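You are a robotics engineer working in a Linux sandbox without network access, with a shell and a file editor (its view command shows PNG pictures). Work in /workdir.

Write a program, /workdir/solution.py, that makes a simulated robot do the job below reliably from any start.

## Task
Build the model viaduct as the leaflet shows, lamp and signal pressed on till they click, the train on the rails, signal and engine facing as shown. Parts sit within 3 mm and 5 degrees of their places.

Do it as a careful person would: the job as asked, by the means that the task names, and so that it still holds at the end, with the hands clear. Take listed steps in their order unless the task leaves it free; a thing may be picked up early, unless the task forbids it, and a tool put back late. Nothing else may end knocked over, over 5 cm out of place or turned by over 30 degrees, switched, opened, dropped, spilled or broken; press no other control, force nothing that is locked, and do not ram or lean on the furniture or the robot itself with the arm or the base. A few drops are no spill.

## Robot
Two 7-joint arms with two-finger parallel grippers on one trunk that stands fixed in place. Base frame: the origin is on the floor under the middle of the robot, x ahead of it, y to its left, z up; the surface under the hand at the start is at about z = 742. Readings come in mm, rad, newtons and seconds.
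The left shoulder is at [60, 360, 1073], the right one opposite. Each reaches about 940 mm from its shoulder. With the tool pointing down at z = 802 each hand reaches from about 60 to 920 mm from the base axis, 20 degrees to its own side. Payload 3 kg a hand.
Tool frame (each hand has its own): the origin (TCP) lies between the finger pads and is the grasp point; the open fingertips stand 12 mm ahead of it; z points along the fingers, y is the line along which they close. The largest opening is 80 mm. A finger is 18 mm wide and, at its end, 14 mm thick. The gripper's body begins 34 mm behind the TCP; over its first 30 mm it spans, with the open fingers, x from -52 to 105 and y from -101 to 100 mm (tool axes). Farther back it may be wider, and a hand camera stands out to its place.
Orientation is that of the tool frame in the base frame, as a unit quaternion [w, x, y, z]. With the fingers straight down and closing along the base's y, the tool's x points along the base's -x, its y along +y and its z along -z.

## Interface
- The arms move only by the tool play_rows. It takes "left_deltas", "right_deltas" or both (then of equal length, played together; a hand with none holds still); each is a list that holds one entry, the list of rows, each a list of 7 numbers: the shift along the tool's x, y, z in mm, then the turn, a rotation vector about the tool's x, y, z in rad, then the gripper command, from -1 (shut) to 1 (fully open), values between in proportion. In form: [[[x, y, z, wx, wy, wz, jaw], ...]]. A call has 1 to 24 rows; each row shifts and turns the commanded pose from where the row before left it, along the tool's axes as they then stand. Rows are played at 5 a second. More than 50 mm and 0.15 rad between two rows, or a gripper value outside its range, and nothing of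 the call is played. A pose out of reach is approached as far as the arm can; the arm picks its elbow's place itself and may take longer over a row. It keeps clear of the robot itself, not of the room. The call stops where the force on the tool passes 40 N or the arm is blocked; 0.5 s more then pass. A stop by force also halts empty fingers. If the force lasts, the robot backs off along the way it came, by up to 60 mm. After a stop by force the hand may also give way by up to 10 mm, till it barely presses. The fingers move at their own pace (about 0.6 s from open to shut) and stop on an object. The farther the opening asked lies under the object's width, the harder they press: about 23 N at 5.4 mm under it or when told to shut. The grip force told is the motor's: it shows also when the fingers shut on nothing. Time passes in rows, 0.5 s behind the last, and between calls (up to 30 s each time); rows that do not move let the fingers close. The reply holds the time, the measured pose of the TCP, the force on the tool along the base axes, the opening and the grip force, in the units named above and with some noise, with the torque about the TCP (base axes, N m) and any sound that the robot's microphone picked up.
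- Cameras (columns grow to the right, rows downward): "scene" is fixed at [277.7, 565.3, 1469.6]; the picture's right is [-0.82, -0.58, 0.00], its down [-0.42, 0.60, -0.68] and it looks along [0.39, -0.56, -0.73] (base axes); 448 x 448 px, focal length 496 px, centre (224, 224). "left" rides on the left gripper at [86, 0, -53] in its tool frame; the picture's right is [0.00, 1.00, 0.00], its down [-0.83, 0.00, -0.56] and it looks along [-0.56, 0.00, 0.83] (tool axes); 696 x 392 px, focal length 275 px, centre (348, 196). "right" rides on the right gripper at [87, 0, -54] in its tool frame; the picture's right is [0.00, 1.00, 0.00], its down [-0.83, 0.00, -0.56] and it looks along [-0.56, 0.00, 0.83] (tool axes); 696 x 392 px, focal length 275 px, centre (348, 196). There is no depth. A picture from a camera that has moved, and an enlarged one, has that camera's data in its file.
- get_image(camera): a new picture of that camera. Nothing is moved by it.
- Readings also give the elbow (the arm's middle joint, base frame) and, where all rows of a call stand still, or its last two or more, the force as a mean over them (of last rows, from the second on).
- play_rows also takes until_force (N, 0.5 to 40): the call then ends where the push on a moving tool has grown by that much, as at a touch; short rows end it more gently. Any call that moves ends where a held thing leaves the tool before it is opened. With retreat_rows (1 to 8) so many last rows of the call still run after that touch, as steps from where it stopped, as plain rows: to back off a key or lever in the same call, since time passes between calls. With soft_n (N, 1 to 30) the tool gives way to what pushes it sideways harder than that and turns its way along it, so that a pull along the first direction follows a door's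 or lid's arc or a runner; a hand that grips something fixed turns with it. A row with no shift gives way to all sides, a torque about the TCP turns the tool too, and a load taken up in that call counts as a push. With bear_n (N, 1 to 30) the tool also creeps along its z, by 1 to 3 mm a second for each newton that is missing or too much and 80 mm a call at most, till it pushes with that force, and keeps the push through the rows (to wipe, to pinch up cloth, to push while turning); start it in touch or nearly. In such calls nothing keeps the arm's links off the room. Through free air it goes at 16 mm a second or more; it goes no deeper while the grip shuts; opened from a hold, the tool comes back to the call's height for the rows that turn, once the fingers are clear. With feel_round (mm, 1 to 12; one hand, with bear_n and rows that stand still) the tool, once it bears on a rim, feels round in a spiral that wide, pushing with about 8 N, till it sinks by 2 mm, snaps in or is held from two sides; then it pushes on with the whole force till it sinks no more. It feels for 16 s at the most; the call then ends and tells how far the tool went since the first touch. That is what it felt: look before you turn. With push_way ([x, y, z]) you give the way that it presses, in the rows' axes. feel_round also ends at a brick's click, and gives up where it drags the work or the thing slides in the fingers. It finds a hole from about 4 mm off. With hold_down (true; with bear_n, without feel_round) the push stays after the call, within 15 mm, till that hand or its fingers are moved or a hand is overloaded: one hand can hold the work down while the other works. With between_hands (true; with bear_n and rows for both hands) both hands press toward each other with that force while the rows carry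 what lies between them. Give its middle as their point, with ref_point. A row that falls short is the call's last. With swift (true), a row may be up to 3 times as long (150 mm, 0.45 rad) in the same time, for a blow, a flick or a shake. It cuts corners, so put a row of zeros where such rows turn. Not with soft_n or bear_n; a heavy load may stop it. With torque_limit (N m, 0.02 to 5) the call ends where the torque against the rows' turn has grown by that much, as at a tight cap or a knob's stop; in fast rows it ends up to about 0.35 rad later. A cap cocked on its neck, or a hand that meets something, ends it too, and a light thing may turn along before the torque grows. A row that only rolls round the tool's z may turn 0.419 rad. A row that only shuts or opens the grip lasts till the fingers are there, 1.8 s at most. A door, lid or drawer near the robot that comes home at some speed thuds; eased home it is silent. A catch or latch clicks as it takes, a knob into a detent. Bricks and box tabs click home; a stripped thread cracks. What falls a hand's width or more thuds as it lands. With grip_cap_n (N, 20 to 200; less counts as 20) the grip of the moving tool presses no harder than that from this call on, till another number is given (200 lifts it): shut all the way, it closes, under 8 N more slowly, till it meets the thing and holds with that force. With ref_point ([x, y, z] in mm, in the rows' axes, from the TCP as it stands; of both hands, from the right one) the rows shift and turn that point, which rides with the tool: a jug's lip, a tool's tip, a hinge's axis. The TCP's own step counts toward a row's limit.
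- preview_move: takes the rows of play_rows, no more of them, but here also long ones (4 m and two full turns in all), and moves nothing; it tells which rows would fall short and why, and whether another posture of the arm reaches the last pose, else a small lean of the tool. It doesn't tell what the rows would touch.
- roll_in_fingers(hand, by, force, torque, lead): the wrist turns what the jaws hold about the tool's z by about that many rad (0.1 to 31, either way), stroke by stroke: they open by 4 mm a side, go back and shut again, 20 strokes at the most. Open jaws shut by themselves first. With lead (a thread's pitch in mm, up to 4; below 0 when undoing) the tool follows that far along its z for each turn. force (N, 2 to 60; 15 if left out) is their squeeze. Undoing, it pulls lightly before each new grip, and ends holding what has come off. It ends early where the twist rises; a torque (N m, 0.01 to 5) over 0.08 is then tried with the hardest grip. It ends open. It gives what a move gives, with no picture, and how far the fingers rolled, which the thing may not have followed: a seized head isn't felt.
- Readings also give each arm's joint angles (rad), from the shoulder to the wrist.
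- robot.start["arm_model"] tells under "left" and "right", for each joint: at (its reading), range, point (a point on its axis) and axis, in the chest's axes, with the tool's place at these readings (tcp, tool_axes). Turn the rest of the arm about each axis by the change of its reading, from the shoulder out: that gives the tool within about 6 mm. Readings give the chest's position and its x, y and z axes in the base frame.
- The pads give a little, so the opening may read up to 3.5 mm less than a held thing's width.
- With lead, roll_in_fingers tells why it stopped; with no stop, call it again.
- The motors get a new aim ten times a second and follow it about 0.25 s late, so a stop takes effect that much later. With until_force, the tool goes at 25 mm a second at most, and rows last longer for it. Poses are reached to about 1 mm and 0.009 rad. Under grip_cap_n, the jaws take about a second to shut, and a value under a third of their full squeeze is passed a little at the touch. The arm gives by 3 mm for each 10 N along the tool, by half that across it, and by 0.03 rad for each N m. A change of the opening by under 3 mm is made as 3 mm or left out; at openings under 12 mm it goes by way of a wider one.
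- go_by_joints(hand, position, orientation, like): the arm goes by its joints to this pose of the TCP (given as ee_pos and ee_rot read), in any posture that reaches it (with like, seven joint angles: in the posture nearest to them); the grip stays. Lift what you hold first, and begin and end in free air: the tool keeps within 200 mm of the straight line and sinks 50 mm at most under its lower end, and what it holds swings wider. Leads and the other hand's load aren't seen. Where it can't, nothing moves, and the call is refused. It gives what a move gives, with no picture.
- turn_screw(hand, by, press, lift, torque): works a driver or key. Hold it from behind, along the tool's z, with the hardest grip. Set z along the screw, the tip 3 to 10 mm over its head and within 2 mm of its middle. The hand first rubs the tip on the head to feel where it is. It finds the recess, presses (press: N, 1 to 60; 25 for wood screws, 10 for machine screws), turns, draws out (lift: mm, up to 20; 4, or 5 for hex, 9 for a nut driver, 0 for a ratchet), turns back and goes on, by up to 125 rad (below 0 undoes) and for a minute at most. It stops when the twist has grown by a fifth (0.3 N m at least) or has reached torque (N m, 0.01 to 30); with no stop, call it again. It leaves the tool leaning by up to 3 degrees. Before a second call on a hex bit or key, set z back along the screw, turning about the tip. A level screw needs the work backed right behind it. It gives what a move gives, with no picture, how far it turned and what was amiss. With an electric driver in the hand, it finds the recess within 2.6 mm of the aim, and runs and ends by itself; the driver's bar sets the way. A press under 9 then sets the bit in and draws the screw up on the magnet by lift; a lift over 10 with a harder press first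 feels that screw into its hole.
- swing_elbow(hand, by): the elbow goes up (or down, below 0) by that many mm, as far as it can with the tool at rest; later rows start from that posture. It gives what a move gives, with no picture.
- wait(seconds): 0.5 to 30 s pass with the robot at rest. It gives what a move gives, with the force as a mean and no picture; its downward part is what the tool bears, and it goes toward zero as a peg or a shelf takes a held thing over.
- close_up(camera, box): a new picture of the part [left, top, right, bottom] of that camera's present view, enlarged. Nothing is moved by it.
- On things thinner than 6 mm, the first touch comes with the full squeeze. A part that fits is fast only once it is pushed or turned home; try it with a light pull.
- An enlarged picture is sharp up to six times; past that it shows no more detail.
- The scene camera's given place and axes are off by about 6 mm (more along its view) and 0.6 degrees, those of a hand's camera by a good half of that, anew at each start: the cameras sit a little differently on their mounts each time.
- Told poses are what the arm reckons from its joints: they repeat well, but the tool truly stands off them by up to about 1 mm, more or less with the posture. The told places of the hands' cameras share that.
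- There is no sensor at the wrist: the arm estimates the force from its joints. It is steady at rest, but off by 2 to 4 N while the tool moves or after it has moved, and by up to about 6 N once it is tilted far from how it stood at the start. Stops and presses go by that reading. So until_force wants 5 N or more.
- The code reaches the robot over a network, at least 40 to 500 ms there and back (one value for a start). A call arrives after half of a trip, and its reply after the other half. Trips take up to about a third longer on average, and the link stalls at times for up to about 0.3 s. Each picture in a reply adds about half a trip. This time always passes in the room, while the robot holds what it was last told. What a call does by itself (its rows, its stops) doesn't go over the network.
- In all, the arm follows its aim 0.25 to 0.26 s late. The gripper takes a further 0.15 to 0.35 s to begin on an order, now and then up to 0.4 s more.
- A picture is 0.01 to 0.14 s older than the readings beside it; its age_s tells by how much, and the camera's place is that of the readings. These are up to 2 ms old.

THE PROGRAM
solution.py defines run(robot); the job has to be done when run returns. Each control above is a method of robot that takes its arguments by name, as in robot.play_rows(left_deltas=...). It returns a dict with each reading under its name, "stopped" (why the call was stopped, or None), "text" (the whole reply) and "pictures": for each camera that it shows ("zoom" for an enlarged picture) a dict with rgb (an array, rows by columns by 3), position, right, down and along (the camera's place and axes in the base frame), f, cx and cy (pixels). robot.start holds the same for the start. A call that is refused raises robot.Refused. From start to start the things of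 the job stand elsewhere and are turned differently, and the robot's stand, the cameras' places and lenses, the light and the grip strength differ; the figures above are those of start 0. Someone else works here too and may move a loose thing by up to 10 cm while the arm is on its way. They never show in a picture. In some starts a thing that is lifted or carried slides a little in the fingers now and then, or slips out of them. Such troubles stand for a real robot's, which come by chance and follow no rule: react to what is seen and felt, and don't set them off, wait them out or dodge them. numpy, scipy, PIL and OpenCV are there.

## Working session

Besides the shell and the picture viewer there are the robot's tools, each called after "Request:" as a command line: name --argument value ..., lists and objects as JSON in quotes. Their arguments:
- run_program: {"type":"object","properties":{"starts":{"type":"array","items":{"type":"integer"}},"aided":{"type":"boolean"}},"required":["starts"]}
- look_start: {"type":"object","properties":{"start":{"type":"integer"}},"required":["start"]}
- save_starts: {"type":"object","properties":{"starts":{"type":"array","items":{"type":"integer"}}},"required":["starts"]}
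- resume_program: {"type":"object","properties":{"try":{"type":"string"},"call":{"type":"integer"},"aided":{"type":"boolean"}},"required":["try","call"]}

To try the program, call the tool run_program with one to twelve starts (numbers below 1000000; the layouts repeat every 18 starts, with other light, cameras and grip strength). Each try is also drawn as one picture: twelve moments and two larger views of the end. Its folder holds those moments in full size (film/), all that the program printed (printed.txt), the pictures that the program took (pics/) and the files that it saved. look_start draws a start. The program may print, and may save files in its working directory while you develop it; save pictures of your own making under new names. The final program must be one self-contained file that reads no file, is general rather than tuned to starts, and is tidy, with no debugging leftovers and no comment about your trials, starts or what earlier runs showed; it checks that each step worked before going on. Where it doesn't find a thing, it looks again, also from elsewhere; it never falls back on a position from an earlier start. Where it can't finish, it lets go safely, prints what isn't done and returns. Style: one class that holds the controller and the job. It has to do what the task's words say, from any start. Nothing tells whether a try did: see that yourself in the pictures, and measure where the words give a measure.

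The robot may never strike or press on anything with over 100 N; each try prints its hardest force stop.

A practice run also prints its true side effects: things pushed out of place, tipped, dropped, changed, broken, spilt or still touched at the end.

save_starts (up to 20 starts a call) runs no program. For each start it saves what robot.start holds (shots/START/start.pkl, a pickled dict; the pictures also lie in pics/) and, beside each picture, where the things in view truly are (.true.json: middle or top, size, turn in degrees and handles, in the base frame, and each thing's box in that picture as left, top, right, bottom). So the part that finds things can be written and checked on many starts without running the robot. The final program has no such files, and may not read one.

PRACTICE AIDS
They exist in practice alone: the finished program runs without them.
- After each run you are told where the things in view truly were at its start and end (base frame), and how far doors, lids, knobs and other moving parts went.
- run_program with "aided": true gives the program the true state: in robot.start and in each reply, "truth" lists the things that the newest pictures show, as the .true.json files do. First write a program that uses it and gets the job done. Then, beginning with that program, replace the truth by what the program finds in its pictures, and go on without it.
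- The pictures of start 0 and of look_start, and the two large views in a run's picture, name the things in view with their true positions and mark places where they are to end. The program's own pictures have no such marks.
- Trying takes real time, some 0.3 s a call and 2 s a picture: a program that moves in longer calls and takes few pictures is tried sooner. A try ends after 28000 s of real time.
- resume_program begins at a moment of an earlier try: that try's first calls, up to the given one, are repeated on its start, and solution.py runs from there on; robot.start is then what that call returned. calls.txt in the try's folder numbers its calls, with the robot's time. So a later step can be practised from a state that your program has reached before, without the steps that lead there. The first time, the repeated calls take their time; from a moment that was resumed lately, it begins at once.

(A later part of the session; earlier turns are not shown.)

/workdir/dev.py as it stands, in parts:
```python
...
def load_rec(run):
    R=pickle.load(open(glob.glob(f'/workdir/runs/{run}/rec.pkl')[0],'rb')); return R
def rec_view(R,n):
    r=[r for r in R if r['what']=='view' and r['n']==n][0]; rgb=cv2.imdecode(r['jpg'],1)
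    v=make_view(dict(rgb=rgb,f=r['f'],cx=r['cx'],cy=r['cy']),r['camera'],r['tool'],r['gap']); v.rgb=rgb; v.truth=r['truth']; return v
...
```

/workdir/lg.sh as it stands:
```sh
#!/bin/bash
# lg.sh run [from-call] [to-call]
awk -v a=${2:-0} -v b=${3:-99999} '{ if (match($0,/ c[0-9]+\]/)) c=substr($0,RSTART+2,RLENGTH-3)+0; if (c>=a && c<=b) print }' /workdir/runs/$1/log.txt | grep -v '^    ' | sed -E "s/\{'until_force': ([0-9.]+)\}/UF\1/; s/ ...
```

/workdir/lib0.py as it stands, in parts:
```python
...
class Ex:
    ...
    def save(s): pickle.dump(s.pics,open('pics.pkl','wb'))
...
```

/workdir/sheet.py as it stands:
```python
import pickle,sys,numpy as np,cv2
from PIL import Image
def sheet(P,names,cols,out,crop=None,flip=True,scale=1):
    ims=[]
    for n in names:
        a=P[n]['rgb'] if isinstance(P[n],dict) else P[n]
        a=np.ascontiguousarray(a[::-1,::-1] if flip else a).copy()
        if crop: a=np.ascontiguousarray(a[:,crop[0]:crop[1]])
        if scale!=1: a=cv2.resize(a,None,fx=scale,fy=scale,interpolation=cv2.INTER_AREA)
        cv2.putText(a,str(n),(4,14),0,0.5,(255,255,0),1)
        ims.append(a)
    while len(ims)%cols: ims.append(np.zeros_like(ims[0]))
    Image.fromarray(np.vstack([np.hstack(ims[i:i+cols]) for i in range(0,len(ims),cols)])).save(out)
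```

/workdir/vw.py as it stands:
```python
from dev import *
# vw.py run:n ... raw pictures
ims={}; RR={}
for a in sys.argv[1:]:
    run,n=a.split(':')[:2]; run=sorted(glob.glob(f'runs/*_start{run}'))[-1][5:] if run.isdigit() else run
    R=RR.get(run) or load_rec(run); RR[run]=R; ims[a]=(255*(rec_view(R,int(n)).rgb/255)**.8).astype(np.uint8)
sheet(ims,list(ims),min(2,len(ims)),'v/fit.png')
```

View /workdir/v/fit.png

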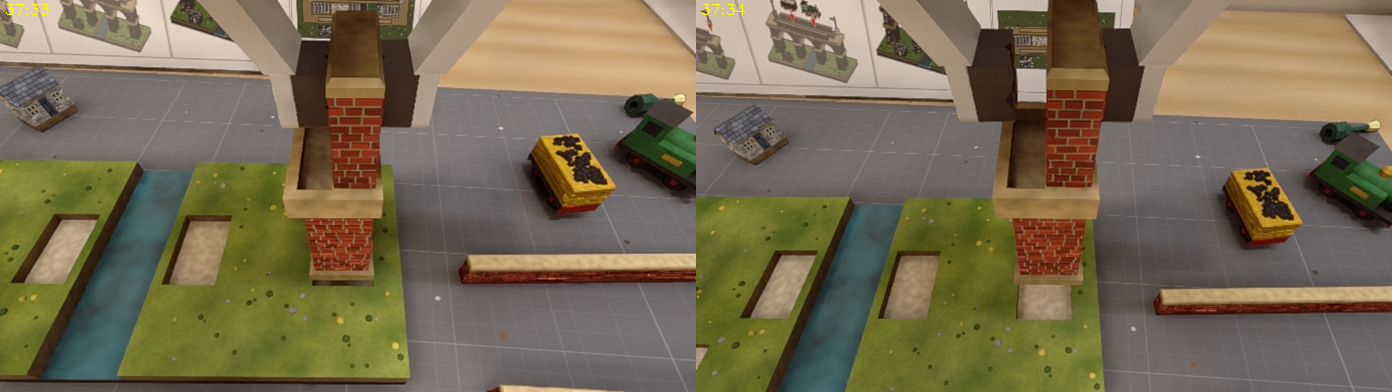

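```bash
cd /workdir; for a in "47 77 81" "47 439 443" "53 259 263" "53 407 411" "43 293 297"; do set -- $a; echo "== $a"; W=190 ./lg.sh 021_start$1 $2 $3 | grep -v state; done; grep -h -i "stick\|stuck\|cling\|tacky" runs/021_*/log.txt runs/021_*/printed.txt | head
```

```text
== 47 77 81
[c77] play l 11 UF7 t=188 [694.8 206.4 836.6] err [-0.2 -0.1 2.9] 0.34 F [0.4, 1.5, 4.4] gap 13.10 el 1262 
[c78] play l 1 t=190 [694.7 206.5 837. ] err [-0.3 -0. 3.3] 0.18 F [1.0, 1.3, 2.1] gap 22.10 el 1262 
[c79] play l 7 t=192 [694.8 207.1 879.1] err [-0.1 0. -2. ] 0.18 F [-1.1, -0.2, -2.1] gap 22.10 el 1281 
[c80] built v26 abutment 0.19 <695.8,199.4,751.7 yaw84.8 tilt0.9> d [ 1.2 -1.7 0. ] [ 0.4 -0.8 -0.4]
[c80] MISHAP the abutment does not sit right
[c81] play l 7 t=195 [695.1 207.5 924.2] err [ 0.2 -0.1 -0.8] 0.18 F [-0.5, 1.1, -1.2] gap 22.10 el 1300 
== 47 439 443
[c439] play r 11 UF7 t=1105 [685.7 130. 887.8] err [0.7 0.3 3.7] 0.31 F [0.3, -0.6, 4.0] gap 43.60 el 1155 
[c440] play r 1 t=1107 [685.6 130. 887.8] err [0.6 0.3 3.7] 0.27 F [1.0, -0.1, -0.5] gap 53.60 el 1155 
[c441] play r 7 t=1109 [685.9 130. 929.2] err [ 0.6 -0. -2.7] 0.40 F [0.0, -1.5, -0.9] gap 53.60 el 1168 
[c442] built v97 wagon 0.33 <686.4,130.6,864.7 yaw-94.9 tilt2.7> d [-1.2 0.9 2.5] [-0.8 -1.9 -0.6]
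[c442] MISHAP the wagon does not sit right
[c443] play r 7 t=1112 [685.5 129.8 974.3] err [-0. -0.4 -0.8] 0.27 F [-0.1, -1.1, -0.3] gap 53.60 el 1173 
== 53 259 263
[c259] play r 11 UF7 t=593 [ 683. -138. 877.1] err [-0.7 -0.5 1.4] 0.64 F [-0.6, 1.2, 5.0] gap 7.30 el 1296 
[c260] play r 1 t=594 [ 683.5 -138.1 876.6] err [-0.2 -0.6 0.9] 0.25 F [0.8, 0.9, 5.0] gap 17.20 el 1295 
[c261] play r 7 t=596 [ 683.8 -137.4 920.9] err [-0.6 0.4 -0.1] 0.31 F [0.3, 1.7, 0.0] gap 17.20 el 1312 
[c262] built v64 parapet 0.94 <680.9,-134.2,851.2 yaw-94.4 tilt1.5> d [-2.4 1.2 0. ] [-1. 0.4 0.2]
[c262] MISHAP the parapet does not sit right
[c263] play r 7 t=599 [ 684.7 -137.3 965.2] err [-0.3 0.4 -0.8] 0.25 F [0.2, 1.8, 0.5] gap 17.20 el 1326 
== 53 407 411
[c407] play r 11 UF7 t=979 [ 656.4 -167.5 890.6] err [ 0.4 -0.3 0. ] 0.54 F [-1.3, 1.1, 1.5] gap 49.90 el 1304 STOP11
[c408] play r 1 t=980 [ 656.4 -167.5 890.6] err [ 0.4 -0.3 0. ] 0.54 F [-0.9, 1.2, 0.8] gap 61.90 el 1304 
[c409] play r 7 t=982 [ 655.6 -166.4 935.7] err [-0.6 0.2 0.1] 0.64 F [-1.4, 1.0, -0.3] gap 61.90 el 1324 
[c410] built v93 engine 0.29 <656.5,-169.2,862.7 yaw-90.9 tilt1.5> d [-2. -0.8 1.2] [-1.1 1. 3.4]
[c410] MISHAP the engine does not sit right
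[c411] play r 7 t=985 [ 655. -165.8 980.8] err [-1. 0. 0.2] 0.54 F [-1.3, 0.7, -0.9] gap 61.90 el 1341 
== 43 293 297
[c293] play r 11 UF7 t=824 [759.4 37.8 877.3] err [0.1 0. 2.4] 0.28 F [-1.4, 0.4, 4.7] gap 7.20 el 1169 
[c294] play r 1 t=826 [759.1 37.8 877.6] err [-0.2 0. 2.7] 0.15 F [0.1, 2.0, 0.9] gap 17.20 el 1171 
[c295] play r 7 t=828 [759.2 37.4 920.1] err [-0.4 -0.4 -1.6] 0.26 F [-0.6, 1.0, 0.9] gap 17.20 el 1188 
[c296] built v71 parapet 0.94 <757.6,42.4,851.1 yaw85.8 tilt0.8> d [-1.4 4. 0. ] [0.3 0. 0. ]
[c296] MISHAP the parapet does not sit right
[c297] play r 7 t=832 [759.9 36.8 965.2] err [ 0.1 -0.8 -0.8] 0.17 F [0.8, 0.1, 1.3] gap 17.20 el 1201 
```

```bash
cd /workdir; export OMP_NUM_THREADS=1; python vw.py 47:25 47:26 47:96 47:97 53:92 53:93
```

```text
(no output)
```

View /workdir/v/fit.png

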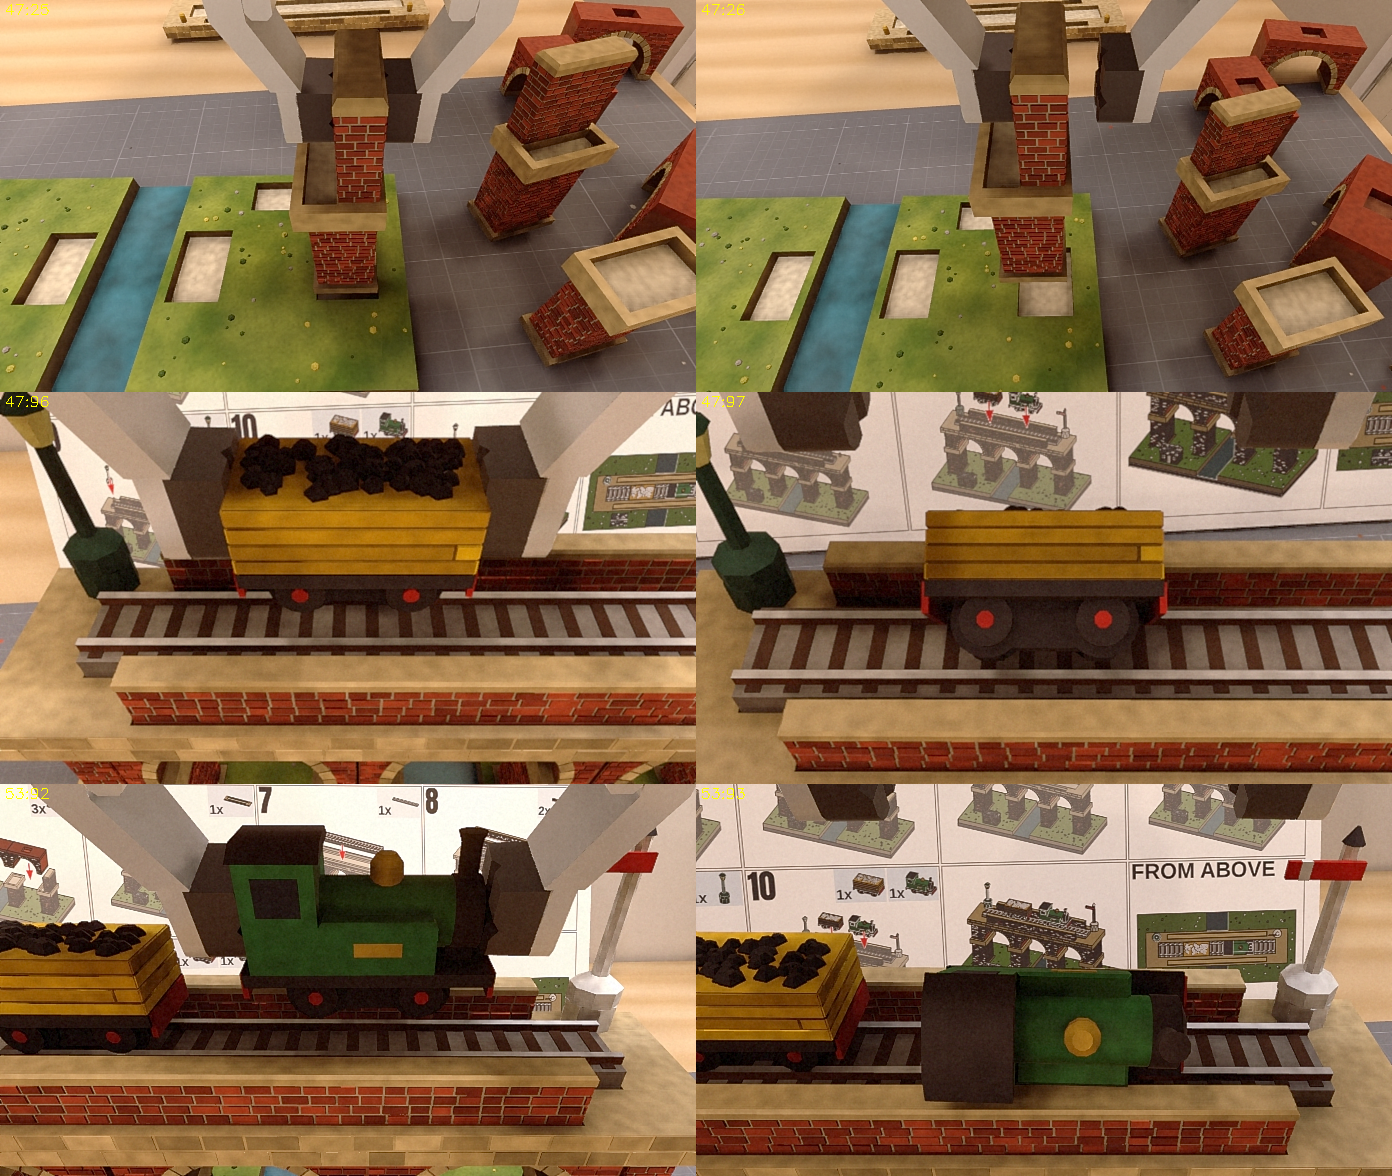

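```bash
cd /workdir; grep -h "heard" runs/021_start37/log.txt runs/021_start47/log.txt runs/021_start53/log.txt | sed -E 's/err.*gap/gap/' | cut -c1-150; W=150 ./lg.sh 021_start47 80 100 | grep -v "review\|state"; export OMP_NUM_THREADS=1; python - <<'EOF'
from dev import *
ims={}
for run,n in (('021_start37',33),('021_start37',34),('021_start47',25),('021_start47',26),('021_start37',30),('021_start47',27)):
    v=rec_view(load_rec(run),n); c=v.rgb[0:200,250:470]; ims[f'{run[-2:]}:{n}']=cv2.resize((255*(c/255)**.6).astype(np.uint8),None,fx=2.1,fy=2.1,interpolation=cv2.INTER_CUBIC)
sheet(ims,list(ims),3,'v/fit.png')
EOF
```

```text
[1290s c378]  play l 10 {'until_force': 25} t=953 [713.6 195.5 886.6] gap 3.60 el 1291  heard: snap
[1398s c418]  play l 9 {'until_force': 25} t=1054 [698.9  -8.1 886.5] gap 4.00 el 1182  heard: snap
[1123s c332]  play l 9 {'until_force': 25} t=802 [692.4 -30.3 886.1] gap 3.90 el 1198  heard: snap
[1219s c370]  play r 11 {'until_force': 25} t=896 [ 676.8 -235.5  887.2] gap 3.90 el 1303  heard: snap
[c80] built v26 abutment 0.19 <695.8,199.4,751.7 yaw84.8 tilt0.9> d [ 1.2 -1.7 0. ] [ 0.4 -0.8 -0.4]
[c80] MISHAP the abutment does not sit right
[c81] play l 7 t=195 [695.1 207.5 924.2] err [ 0.2 -0.1 -0.8] 0.18 F [-0.5, 1.1, -1.2] gap 22.10 el 1300 
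[c82] play l 24 t=200 [648.2 200.1 985.8] err [-0.4 -0.6 -0.2] 0.29 F [0.9, 0.5, -1.0] gap 22.10 el 1336 
[c83] play l 8 t=203 [ 634.6 198.6 1004.8] err [ 0.7 0. -0.5] 0.34 F [-0.3, 1.4, -0.6] gap 22.10 el 1344 
[c85] play l 14 t=207 [ 695. 183.4 1012. ] err [ 0.4 -0.3 0. ] 0.21 F [-0.9, -0.1, 0.3] gap 22.10 el 1340 
[c87] play l 24 t=212 [ 697.6 190.9 1012.3] err [0.2 0.1 0.2] 0.24 F [-0.8, -0.1, -0.5] gap 22.10 el 1356 
[c88] play l 23 t=218 [ 700. 197.5 1012. ] err [-0. -0.3 -0.3] 0.32 F [-1.6, 0.4, -0.1] gap 22.10 el 1355 
[c89] site v29 asm 0.93 <685.2,94.1,742.5 yaw-94.8 tilt0.2> d [-0. 0. 0.] [ 0. 0.1 -0. ]
[c89] found abutment 0.42 <692.9,201.0,774.8 yaw-75.5 tilt93.3>
[c89] PLAN abutment left cost 19.78 w 35.80 lean 4 0 from <692.9,201.0,774.8 yaw-75.5 tilt93.3> to <357.0,-60.0,754.0 yaw0.0 tilt90.0>
[c90] play l 1 t=234 [ 700. 197.5 1012.1] err [-0. -0.2 -0.1] 0.41 F [-2.1, 0.0, 0.0] gap 45.10 el 1355 
[c91] play l 24 t=239 [697.1 216.6 916.8] err [-0.6 0.3 -0.1] 0.38 F [0.0, 0.8, 0.2] gap 45.10 el 1327 
[c92] play l 20 t=244 [695.5 231.2 827. ] err [-0.4 0.1 -0.1] 0.22 F [-0.5, 0.6, 1.2] gap 45.10 el 1279 
[c93] loose v30 abutment 0.45 <693.1,203.2,773.4 yaw-86.3 tilt93.2> d [-0.6 2.3 -1.4] [0.2 0.7 0.9]
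[c94] play l 5 UF10 t=246 [696.2 233.8 809.8] err [-0.2 0.6 -0.9] 0.44 F [0.8, 0.6, 0.4] gap 45.10 el 1270 
[c95] play l 9 UF7 t=248 [696.1 232.7 775.4] err [-0.7 -0.4 -0.3] 0.44 F [-0.4, 1.0, 1.5] gap 45.10 el 1250 
[c96] play l 1 t=250 [696.2 232.6 775.2] err [-0.6 -0.5 -0.5] 0.46 F [-0.6, -0.1, 0.4] gap 36.00 el 1249 
[c97] play l 5 t=252 [696. 233.1 800.1] err [-0.5 0.2 -0.4] 0.46 F [0.4, 0.2, 0.0] gap 36.00 el 1264 
[c98] play l 24 t=258 [521.8 73.7 777.4] err [ 0.6 -1.1 -0.5] 0.43 F [0.8, 0.4, -0.3] gap 36.00 el 1305 
[c99] play l 12 t=261 [386.7 -60.8 782.3] err [ 0.3 -0.8 -0.2] 0.26 F [-1.4, 1.1, -1.5] gap 36.00 el 1312 
[c100] load v31 abutment 0.66 <358.0,-61.0,783.2 yaw-178.5 tilt101.6> d [ 0. -0.4 -5.5] [-0.2 11.5 -0.1]
```

View /workdir/v/fit.png

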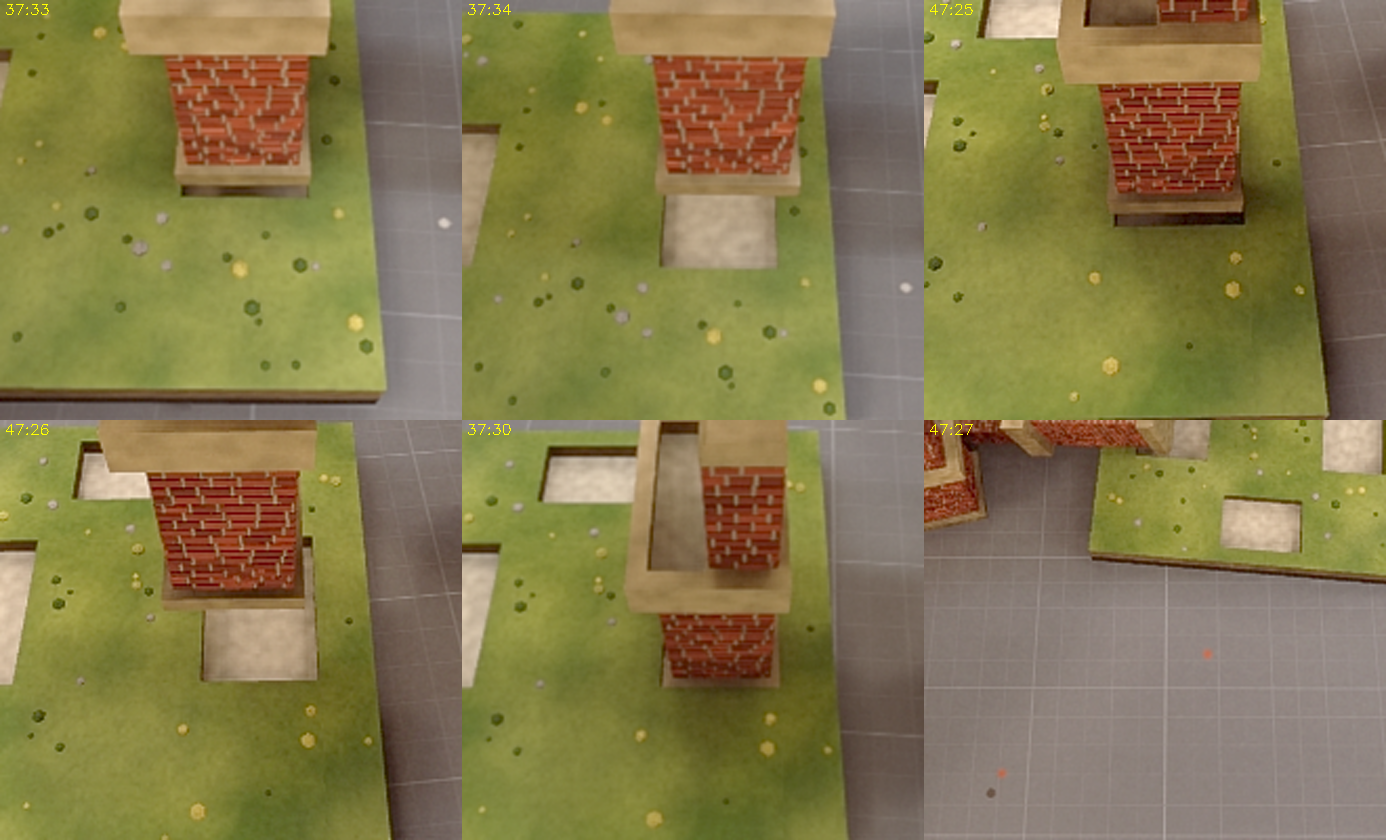

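```bash
cd /workdir; cat sheet.py; export OMP_NUM_THREADS=1; python - <<'EOF'
from dev import *
v=rec_view(load_rec('021_start37'),34); print(v.rgb.shape,v.f,v.centre)
w=rec_view(load_rec('021_start47'),26); print(w.rgb.shape,w.f,w.centre)
Image.fromarray(np.vstack([v.rgb,w.rgb])).resize((1044,1176),Image.BICUBIC).save('v/stick.png')
EOF
```

```text
import pickle,sys,numpy as np,cv2
from PIL import Image
def sheet(P,names,cols,out,crop=None,flip=True,scale=1):
    ims=[]
    for n in names:
        a=P[n]['rgb'] if isinstance(P[n],dict) else P[n]
        a=np.ascontiguousarray(a[::-1,::-1] if flip else a).copy()
        if crop: a=np.ascontiguousarray(a[:,crop[0]:crop[1]])
        if scale!=1: a=cv2.resize(a,None,fx=scale,fy=scale,interpolation=cv2.INTER_AREA)
        cv2.putText(a,str(n),(4,14),0,0.5,(255,255,0),1)
        ims.append(a)
    while len(ims)%cols: ims.append(np.zeros_like(ims[0]))
    Image.fromarray(np.vstack([np.hstack(ims[i:i+cols]) for i in range(0,len(ims),cols)])).save(out)
(392, 696, 3) 352.6 [336.7 154. ]
(392, 696, 3) 369.9 [337.8 156.3]
```

View /workdir/v/stick.png

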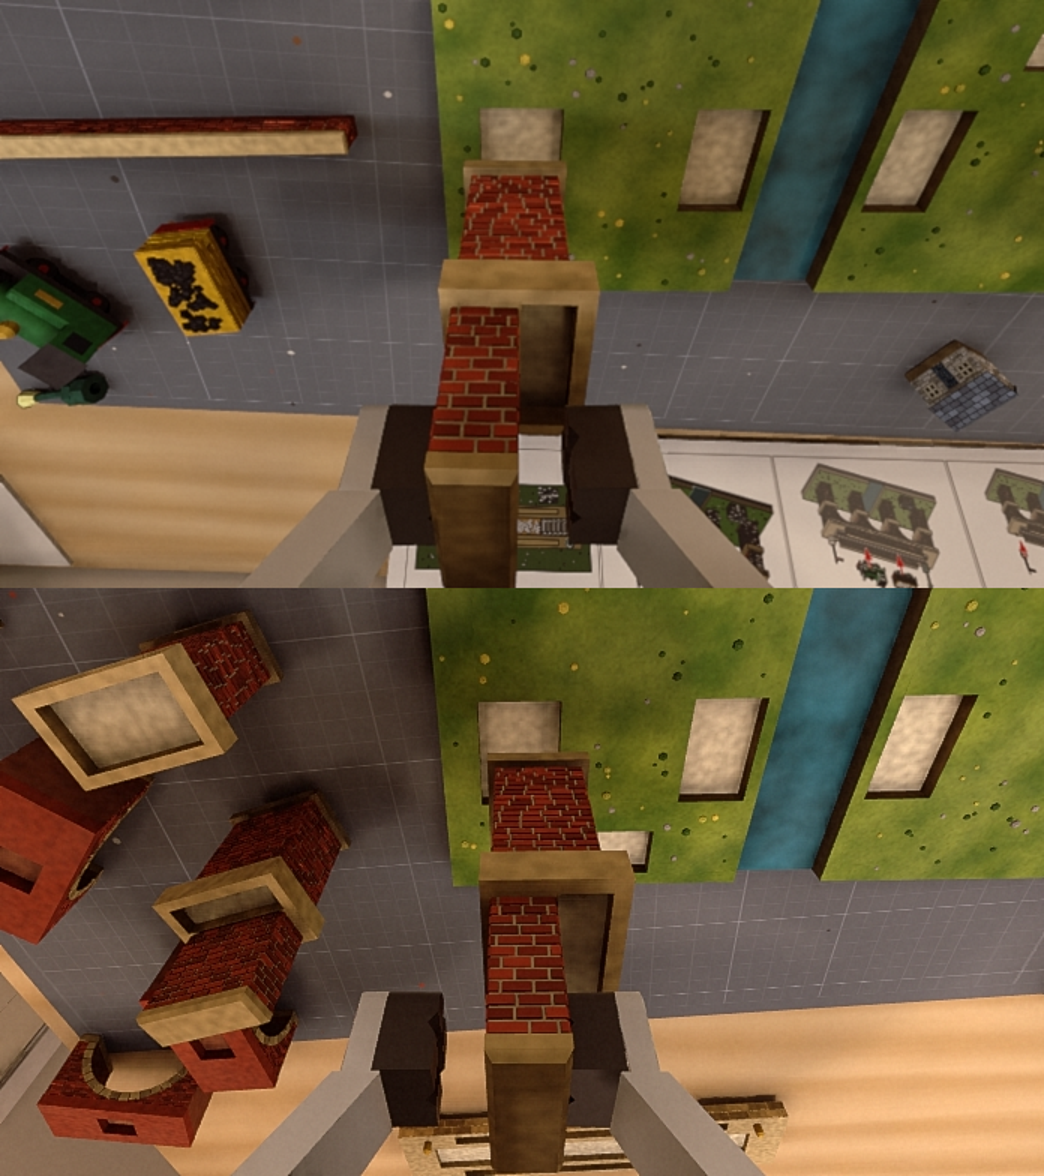

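```bash
cd /workdir; cat > solution.py <<'EOF'
import numpy as np, cv2
def run(robot):
    s=robot.start; hand=max(('left','right'),key=lambda h:s[h+'_finger_force']); w=s[hand+'_finger_gap']; n=[0]
    def pic(tag):
        p=robot.get_image(camera=hand)['pictures'][hand]['rgb']; cv2.imwrite(f'p{n[0]:02d}_{tag}.png',p[::-1,::-1,::-1]); n[0]+=1
    def go(tag,dz,o,rows=1,dy=0):
        r=robot.play_rows(**{hand+'_deltas':[[[0,dy/rows,dz/rows,0,0,0,o/40-1]]*rows]})
        print(tag,r['time'],r[hand+'_ee_pos'],r[hand+'_force'],r[hand+'_wrist_torque'],r[hand+'_finger_gap'],r[hand+'_finger_force'],r['stopped'],[l for l in r['text'].split('\n') if 'heard' in l]); pic(tag)
    pic('held')
    go('open',0,w+9.5); go('shut',0,0); go('open2',0,w+9.5); go('up8',-8,w+9.5,2); go('up30',-22,w+9.5,3)
EOF
```

```text
(no output)
```

Request:
resume_program --try "021_start37" --call 111

```text
start 37: the program ran to its end; ended at 327 s after 11 calls; force stops 0; side effects: via end1 is still touched; picture: runs/022_start37/film.png
truly, at the start (base frame, mm): scenic river base middle [620.0, -83.0, 750.0], turned -87.0 degrees; tall brick abutment middle [733.0, 180.0, 789.0], turned -156.0 degrees; brick pier middle [729.0, 275.0, 771.0], turned 61.0 degrees; long brick parapet middle [565.0, -341.0, 751.0], turned -89.0 degrees; tall brick abutment middle [660.0, 207.0, 789.0], turned -148.0 degrees; brick pier middle [624.0, 104.0, 771.0], turned 24.0 degrees; long brick parapet middle [629.0, -335.0, 751.0], turned -85.0 degrees; brick arch middle [473.0, 259.0, 761.0], turned -29.0 degrees; brick arch middle [488.0, 166.0, 762.0], turned 42.0 degrees; brick arch middle [587.0, 210.0, 762.0], turned -86.0 degrees; viaduct deck middle [463.0, -63.0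, 752.0], turned -68.0 degrees; railway track middle [514.0, -324.0, 748.0], turned -85.0 degrees; model steam engine middle [710.0, -389.0, 762.0], turned -140.0 degrees; model coal wagon middle [688.0, -317.0, 756.0], turned -170.0 degrees; model lineside hut middle [734.0, 35.0, 757.0], turned -25.0 degrees; model lamp post middle [781.0, -419.0, 748.0], turned -71.0 degrees
truly, at the end (base frame, mm): scenic river base middle [620.0, -82.0, 750.0], turned -87.0 degrees; tall brick abutment middle [614.0, 24.0, 799.0], turned 93.0 degrees; brick pier middle [729.0, 275.0, 771.0], turned 61.0 degrees; long brick parapet middle [565.0, -341.0, 751.0], turned -89.0 degrees; tall brick abutment middle [627.0, -193.0, 826.0], turned -86.0 degrees; brick pier middle [624.0, 104.0, 771.0], turned 24.0 degrees; long brick parapet middle [629.0, -335.0, 751.0], turned -85.0 degrees; brick arch middle [473.0, 259.0, 761.0], turned -29.0 degrees; brick arch middle [488.0, 166.0, 762.0], turned 42.0 degrees; brick arch middle [587.0, 210.0, 762.0], turned -86.0 degrees; viaduct deck middle [463.0, -63.0, 752.0], turned -68.0 degrees; railway track middle [514.0, -324.0, 748.0], turned -85.0 degrees; model steam engine middle [710.0, -389.0, 762.0], turned -140.0 degrees; model coal wagon middle [688.0, -317.0, 756.0], turned -170.0 degrees; model lineside hut middle [734.0, 35.0, 757.0], turned -25.0 degrees; model lamp post middle [781.0, -419.0, 748.0], turned -71.0 degrees
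open 318.2 [627.6, -195.6, 836.9] [-2.2, -0.4, 6.2] [0.02, -0.19, 0.15] 22.8 0.1 None []
shut 320.3 [627.6, -195.5, 837.1] [-0.6, -0.6, 5.7] [0.0, -0.1, -0.02] 12.8 43.7 None []
open2 322.6 [627.5, -195.5, 837.0] [-1.4, -0.4, 1.8] [0.07, -0.22, 0.01] 22.8 0.0 None []
up8 324.4 [627.3, -195.4, 841.6] [-1.2, -0.5, 1.1] [0.13, -0.04, -0.12] 22.8 0.1 None []
up30 326.4 [627.6, -195.3, 863.9] [-0.5, -0.6, 0.8] [0.13, -0.08, -0.14] 22.8 0.0 None []
```

```bash
cd /workdir; cat > pp.py <<'EOF'
import sys,glob,cv2,numpy as np
from sheet import sheet
fs=sorted(glob.glob(f'runs/{sys.argv[1]}/p[0-9]*.png')); a=[int(x) for x in sys.argv[2:6]] or (240,460,20,300)
ims={f.split('/')[-1][1:-4]:cv2.resize((255*(cv2.imread(f)[a[2]:a[3],a[0]:a[1],::-1]/255)**.7).astype(np.uint8),None,fx=1.5,fy=1.5,interpolation=cv2.INTER_CUBIC) for f in fs}
sheet(ims,list(ims),4 if len(ims)>6 else 3,'v/fit.png',flip=False)
EOF
python pp.py 022_start37
```

```text
(no output)
```

View /workdir/v/fit.png

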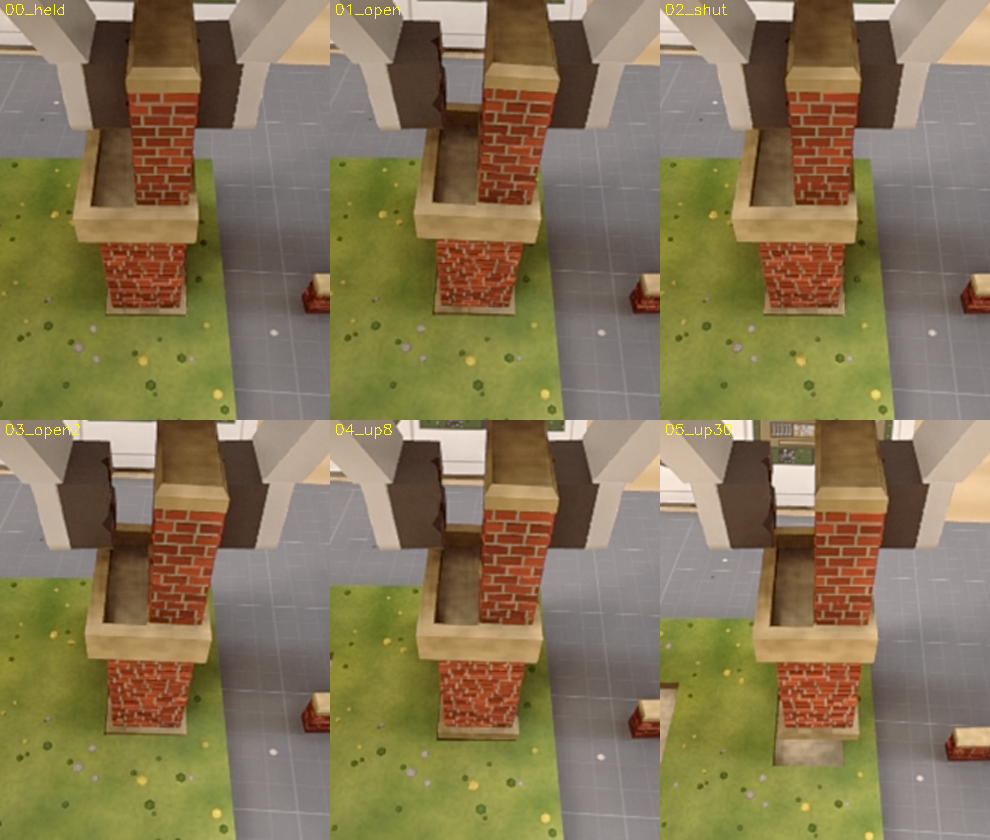

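```bash
cd /workdir; cat > probe_head.py <<'EOF'
import numpy as np, cv2
def run(robot):
    s=robot.start; hand=max(('left','right'),key=lambda h:s[h+'_finger_force']); w=s[hand+'_finger_gap']; n=[0]
    def pic(tag):
        p=robot.get_image(camera=hand)['pictures'][hand]['rgb']; cv2.imwrite(f'p{n[0]:02d}_{tag}.png',p[::-1,::-1,::-1]); n[0]+=1
    def go(tag,dz,o,rows=1,dy=0,dx=0,rz=0,rx=0,show=True,**k):
        r=robot.play_rows(**{hand+'_deltas':[[[dx/rows,dy/rows,dz/rows,rx/rows,0,rz/rows,o/40-1]]*rows]},**k)
        print(tag,r['time'],r[hand+'_ee_pos'],r[hand+'_force'],r[hand+'_finger_gap'],r['stopped'] or '',[l for l in r['text'].split('\n') if 'heard' in l] or '')
        if show: pic(tag)
EOF
cat probe_head.py > solution.py; cat >> solution.py <<'EOF'
    for o in (9,15,21,27,35,45): go(f'open{o}',0,w+o)
    go('up8',-8,w+45,2); go('up30',-22,w+45,3)
EOF
```

```text
(no output)
```

Request:
resume_program --try "021_start37" --call 111

```text
start 37: the program ran to its end; ended at 333 s after 16 calls; force stops 0; side effects: none; picture: runs/023_start37/film.png
truly, at the start (base frame, mm): scenic river base middle [620.0, -83.0, 750.0], turned -87.0 degrees; tall brick abutment middle [733.0, 180.0, 789.0], turned -156.0 degrees; brick pier middle [729.0, 275.0, 771.0], turned 61.0 degrees; long brick parapet middle [565.0, -341.0, 751.0], turned -89.0 degrees; tall brick abutment middle [660.0, 207.0, 789.0], turned -148.0 degrees; brick pier middle [624.0, 104.0, 771.0], turned 24.0 degrees; long brick parapet middle [629.0, -335.0, 751.0], turned -85.0 degrees; brick arch middle [473.0, 259.0, 761.0], turned -29.0 degrees; brick arch middle [488.0, 166.0, 762.0], turned 42.0 degrees; brick arch middle [587.0, 210.0, 762.0], turned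 -86.0 degrees; viaduct deck middle [463.0, -63.0, 752.0], turned -68.0 degrees; railway track middle [514.0, -324.0, 748.0], turned -85.0 degrees; model steam engine middle [710.0, -389.0, 762.0], turned -140.0 degrees; model coal wagon middle [688.0, -317.0, 756.0], turned -170.0 degrees; model lineside hut middle [734.0, 35.0, 757.0], turned -25.0 degrees; model lamp post middle [781.0, -419.0, 748.0], turned -71.0 degrees
truly, at the end (base frame, mm): scenic river base middle [620.0, -83.0, 750.0], turned -87.0 degrees; tall brick abutment middle [614.0, 24.0, 799.0], turned 93.0 degrees; brick pier middle [729.0, 275.0, 771.0], turned 61.0 degrees; long brick parapet middle [565.0, -341.0, 751.0], turned -89.0 degrees; tall brick abutment middle [628.0, -211.0, 826.0], turned -87.0 degrees; brick pier middle [624.0, 104.0, 771.0], turned 24.0 degrees; long brick parapet middle [629.0, -335.0, 751.0], turned -85.0 degrees; brick arch middle [473.0, 259.0, 761.0], turned -29.0 degrees; brick arch middle [488.0, 166.0, 762.0], turned 42.0 degrees; brick arch middle [587.0, 210.0, 762.0], turned -86.0 degrees; viaduct deck middle [463.0, -63.0, 752.0], turned -68.0 degrees; railway track middle [514.0, -324.0, 748.0], turned -85.0 degrees; model steam engine middle [710.0, -389.0, 762.0], turned -140.0 degrees; model coal wagon middle [688.0, -317.0, 756.0], turned -170.0 degrees; model lineside hut middle [734.0, 35.0, 757.0], turned -25.0 degrees; model lamp post middle [781.0, -419.0, 748.0], turned -71.0 degrees
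open9 318.2 [627.6, -195.6, 836.6] [-1.6, -0.7, 6.9] 21.8  
open15 320.2 [627.3, -195.5, 836.5] [-1.7, -0.6, 7.1] 27.8  
open21 322.6 [627.2, -195.2, 836.2] [-1.0, -0.3, 2.1] 33.8  
open27 324.5 [627.3, -195.6, 836.2] [-1.0, -0.1, 2.0] 39.6  
open35 326.3 [627.2, -195.5, 836.1] [-0.9, -0.3, 1.9] 47.6  
open45 328.3 [627.3, -195.9, 836.3] [-0.7, -0.7, 2.4] 57.6  
up8 330.0 [627.4, -195.7, 842.5] [-1.0, 0.3, 2.6] 57.6  
up30 332.0 [627.3, -195.5, 864.0] [-0.4, 0.1, 1.2] 57.6
```

```bash
cd /workdir; python pp.py $(ls runs | tail -1)
```

```text
(no output)
```

View /workdir/v/fit.png

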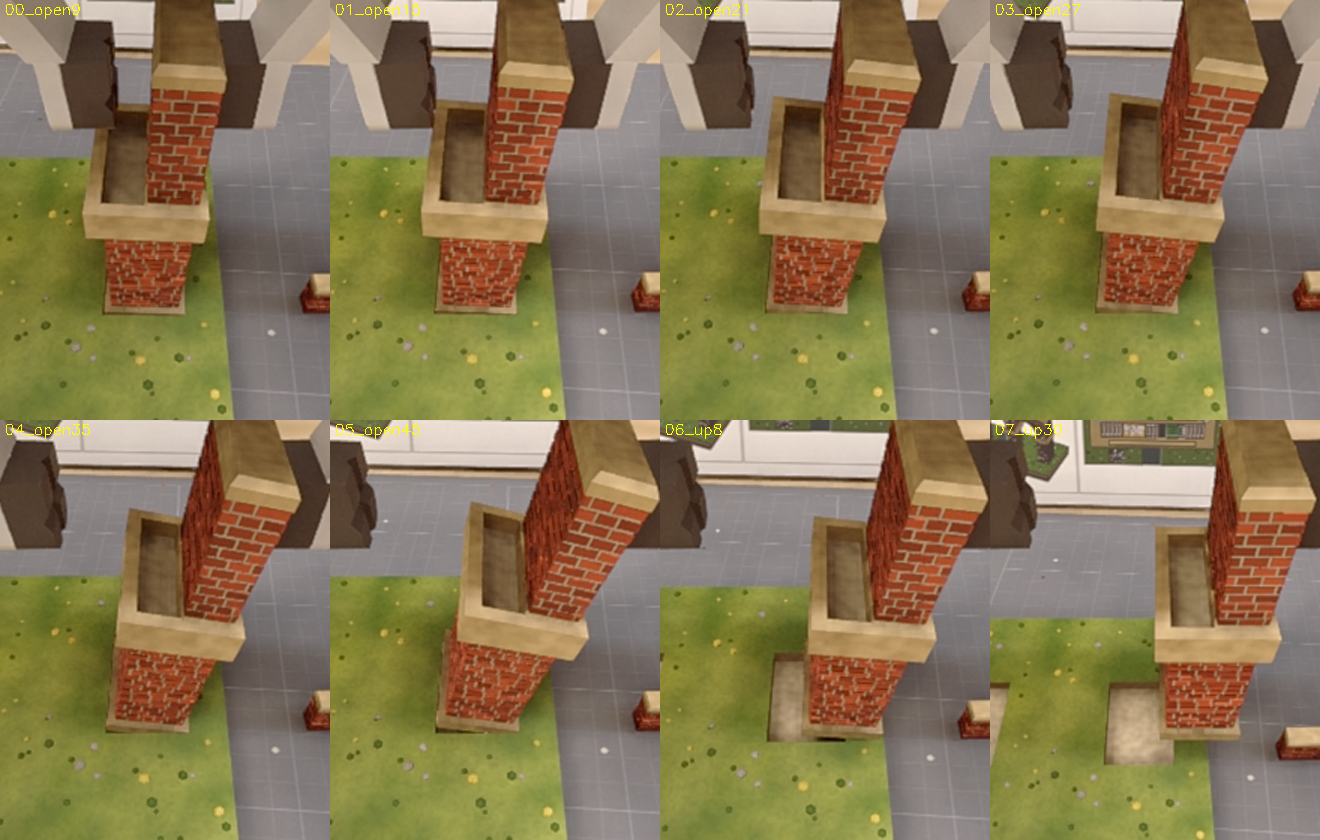

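```bash
cd /workdir; cat probe_head.py > solution.py; cat >> solution.py <<'EOF'
    o=w+12
    go('open',0,o); go('down',6,o,3); go('upagain',-6,o,3)
    go('twist',0,o,2,rz=.2); go('twistback',0,o,4,rz=-.4); go('mid',0,o,2,rz=.2)
    go('up8',-9,o,2); go('up15',-7,o,2)
EOF
```

```text
(no output)
```

Request:
resume_program --try "021_start37" --call 111

```text
start 37: the program ran to its end; ended at 331 s after 16 calls; force stops 0; side effects: via end1 is still touched; picture: runs/024_start37/film.png
truly, at the start (base frame, mm): scenic river base middle [620.0, -83.0, 750.0], turned -87.0 degrees; tall brick abutment middle [733.0, 180.0, 789.0], turned -156.0 degrees; brick pier middle [729.0, 275.0, 771.0], turned 61.0 degrees; long brick parapet middle [565.0, -341.0, 751.0], turned -89.0 degrees; tall brick abutment middle [660.0, 207.0, 789.0], turned -148.0 degrees; brick pier middle [624.0, 104.0, 771.0], turned 24.0 degrees; long brick parapet middle [629.0, -335.0, 751.0], turned -85.0 degrees; brick arch middle [473.0, 259.0, 761.0], turned -29.0 degrees; brick arch middle [488.0, 166.0, 762.0], turned 42.0 degrees; brick arch middle [587.0, 210.0, 762.0], turned -86.0 degrees; viaduct deck middle [463.0, -63.0, 752.0], turned -68.0 degrees; railway track middle [514.0, -324.0, 748.0], turned -85.0 degrees; model steam engine middle [710.0, -389.0, 762.0], turned -140.0 degrees; model coal wagon middle [688.0, -317.0, 756.0], turned -170.0 degrees; model lineside hut middle [734.0, 35.0, 757.0], turned -25.0 degrees; model lamp post middle [781.0, -419.0, 748.0], turned -71.0 degrees
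truly, at the end (base frame, mm): scenic river base middle [637.0, -89.0, 750.0], turned -94.0 degrees; tall brick abutment middle [645.0, 17.0, 799.0], turned 86.0 degrees; brick pier middle [729.0, 275.0, 771.0], turned 61.0 degrees; long brick parapet middle [565.0, -341.0, 751.0], turned -89.0 degrees; tall brick abutment middle [629.0, -194.0, 799.0], turned -93.0 degrees; brick pier middle [624.0, 104.0, 771.0], turned 24.0 degrees; long brick parapet middle [629.0, -335.0, 751.0], turned -85.0 degrees; brick arch middle [473.0, 259.0, 761.0], turned -29.0 degrees; brick arch middle [488.0, 166.0, 762.0], turned 42.0 degrees; brick arch middle [587.0, 210.0, 762.0], turned -86.0 degrees; viaduct deck middle [463.0, -63.0, 752.0], turned -68.0 degrees; railway track middle [514.0, -324.0, 748.0], turned -85.0 degrees; model steam engine middle [710.0, -389.0, 762.0], turned -140.0 degrees; model coal wagon middle [688.0, -317.0, 756.0], turned -170.0 degrees; model lineside hut middle [734.0, 35.0, 757.0], turned -25.0 degrees; model lamp post middle [781.0, -419.0, 748.0], turned -71.0 degrees
open 317.7 [627.5, -195.6, 836.6] [-1.9, -0.4, 6.6] 24.8  
down 319.7 [627.6, -197.2, 836.6] [-3.1, -1.0, 13.6] 24.8  
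upagain 321.6 [627.7, -196.3, 836.7] [-2.9, -1.0, 6.6] 24.8  
twist 323.4 [628.8, -196.0, 837.1] [-0.2, -1.3, 6.1] 24.8  
twistback 325.5 [627.7, -195.0, 833.7] [-0.2, -0.2, 2.9] 24.8  
mid 327.3 [627.4, -195.4, 834.0] [-0.9, 0.0, 3.8] 24.8  
up8 329.1 [627.2, -195.7, 843.4] [-0.6, -0.6, 1.7] 24.8  
up15 330.8 [628.2, -195.2, 851.1] [-1.5, -1.2, 1.3] 24.8
```

```bash
cd /workdir; python pp.py $(ls runs | tail -1)
```

```text
(no output)
```

View /workdir/v/fit.png

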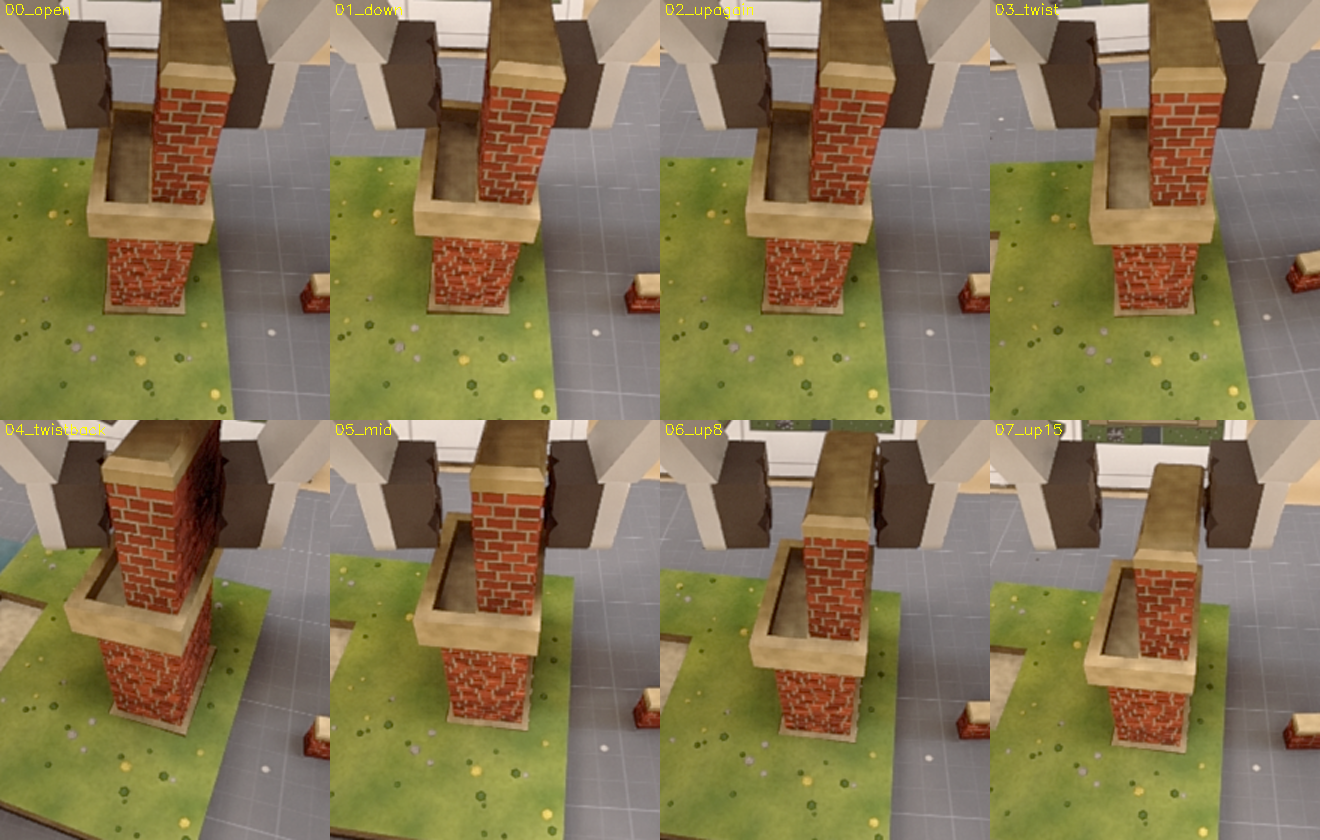

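```bash
cd /workdir; W=130 ./lg.sh 021_start37 99 105; cat probe_head.py > solution.py; cat >> solution.py <<'EOF'
    print('force',s[hand+'_finger_force'])
    o=w+12; pic('held')
    for i in range(3):
        go('open',0,o); go('shut',0,0,show=False)
    go('open',0,o); go('up8',-9,o,2)
EOF
```

```text
[c99] loose v31 abutment 0.80 <658.7,205.8,743.0 yaw-147.8 tilt0.2> d [ 1.3 0.1 -0. ] [-0.8 -0.2 -0. ]
[c100] play l 4 UF10 t=290 [653.6 203.6 861.8] err [-0.4 0.3 -1.2] 0.18 F [-0.9, 0.1, 3.8] gap 22.00 el 1314 
[c101] play l 9 UF7 t=293 [653.8 202.5 827.1] err [-0.2 -0.7 -0.9] 0.18 F [-1.3, 0.5, 1.7] gap 22.00 el 1298 
[c102] play l 1 t=294 [653.8 202.9 827. ] err [-0.2 -0.3 -1. ] 0.18 F [-0.3, 0.0, 2.0] gap 12.80 el 1298 
[c103] play l 5 t=296 [653.6 203.1 851.6] err [-0.3 0. -1. ] 0.18 F [-0.7, 0.9, 0.7] gap 12.80 el 1310 
[c104] play l 24 t=303 [ 641.1 -123.2 862.1] err [ 0.7 -0.3 1.1] 0.44 F [0.2, 0.6, 0.5] gap 12.80 el 1204 
[c105] play l 4 t=305 [ 624.3 -139.8 866.5] err [1. 0.3 1. ] 0.48 F [-1.7, 0.5, 0.6] gap 12.80 el 1209 
```

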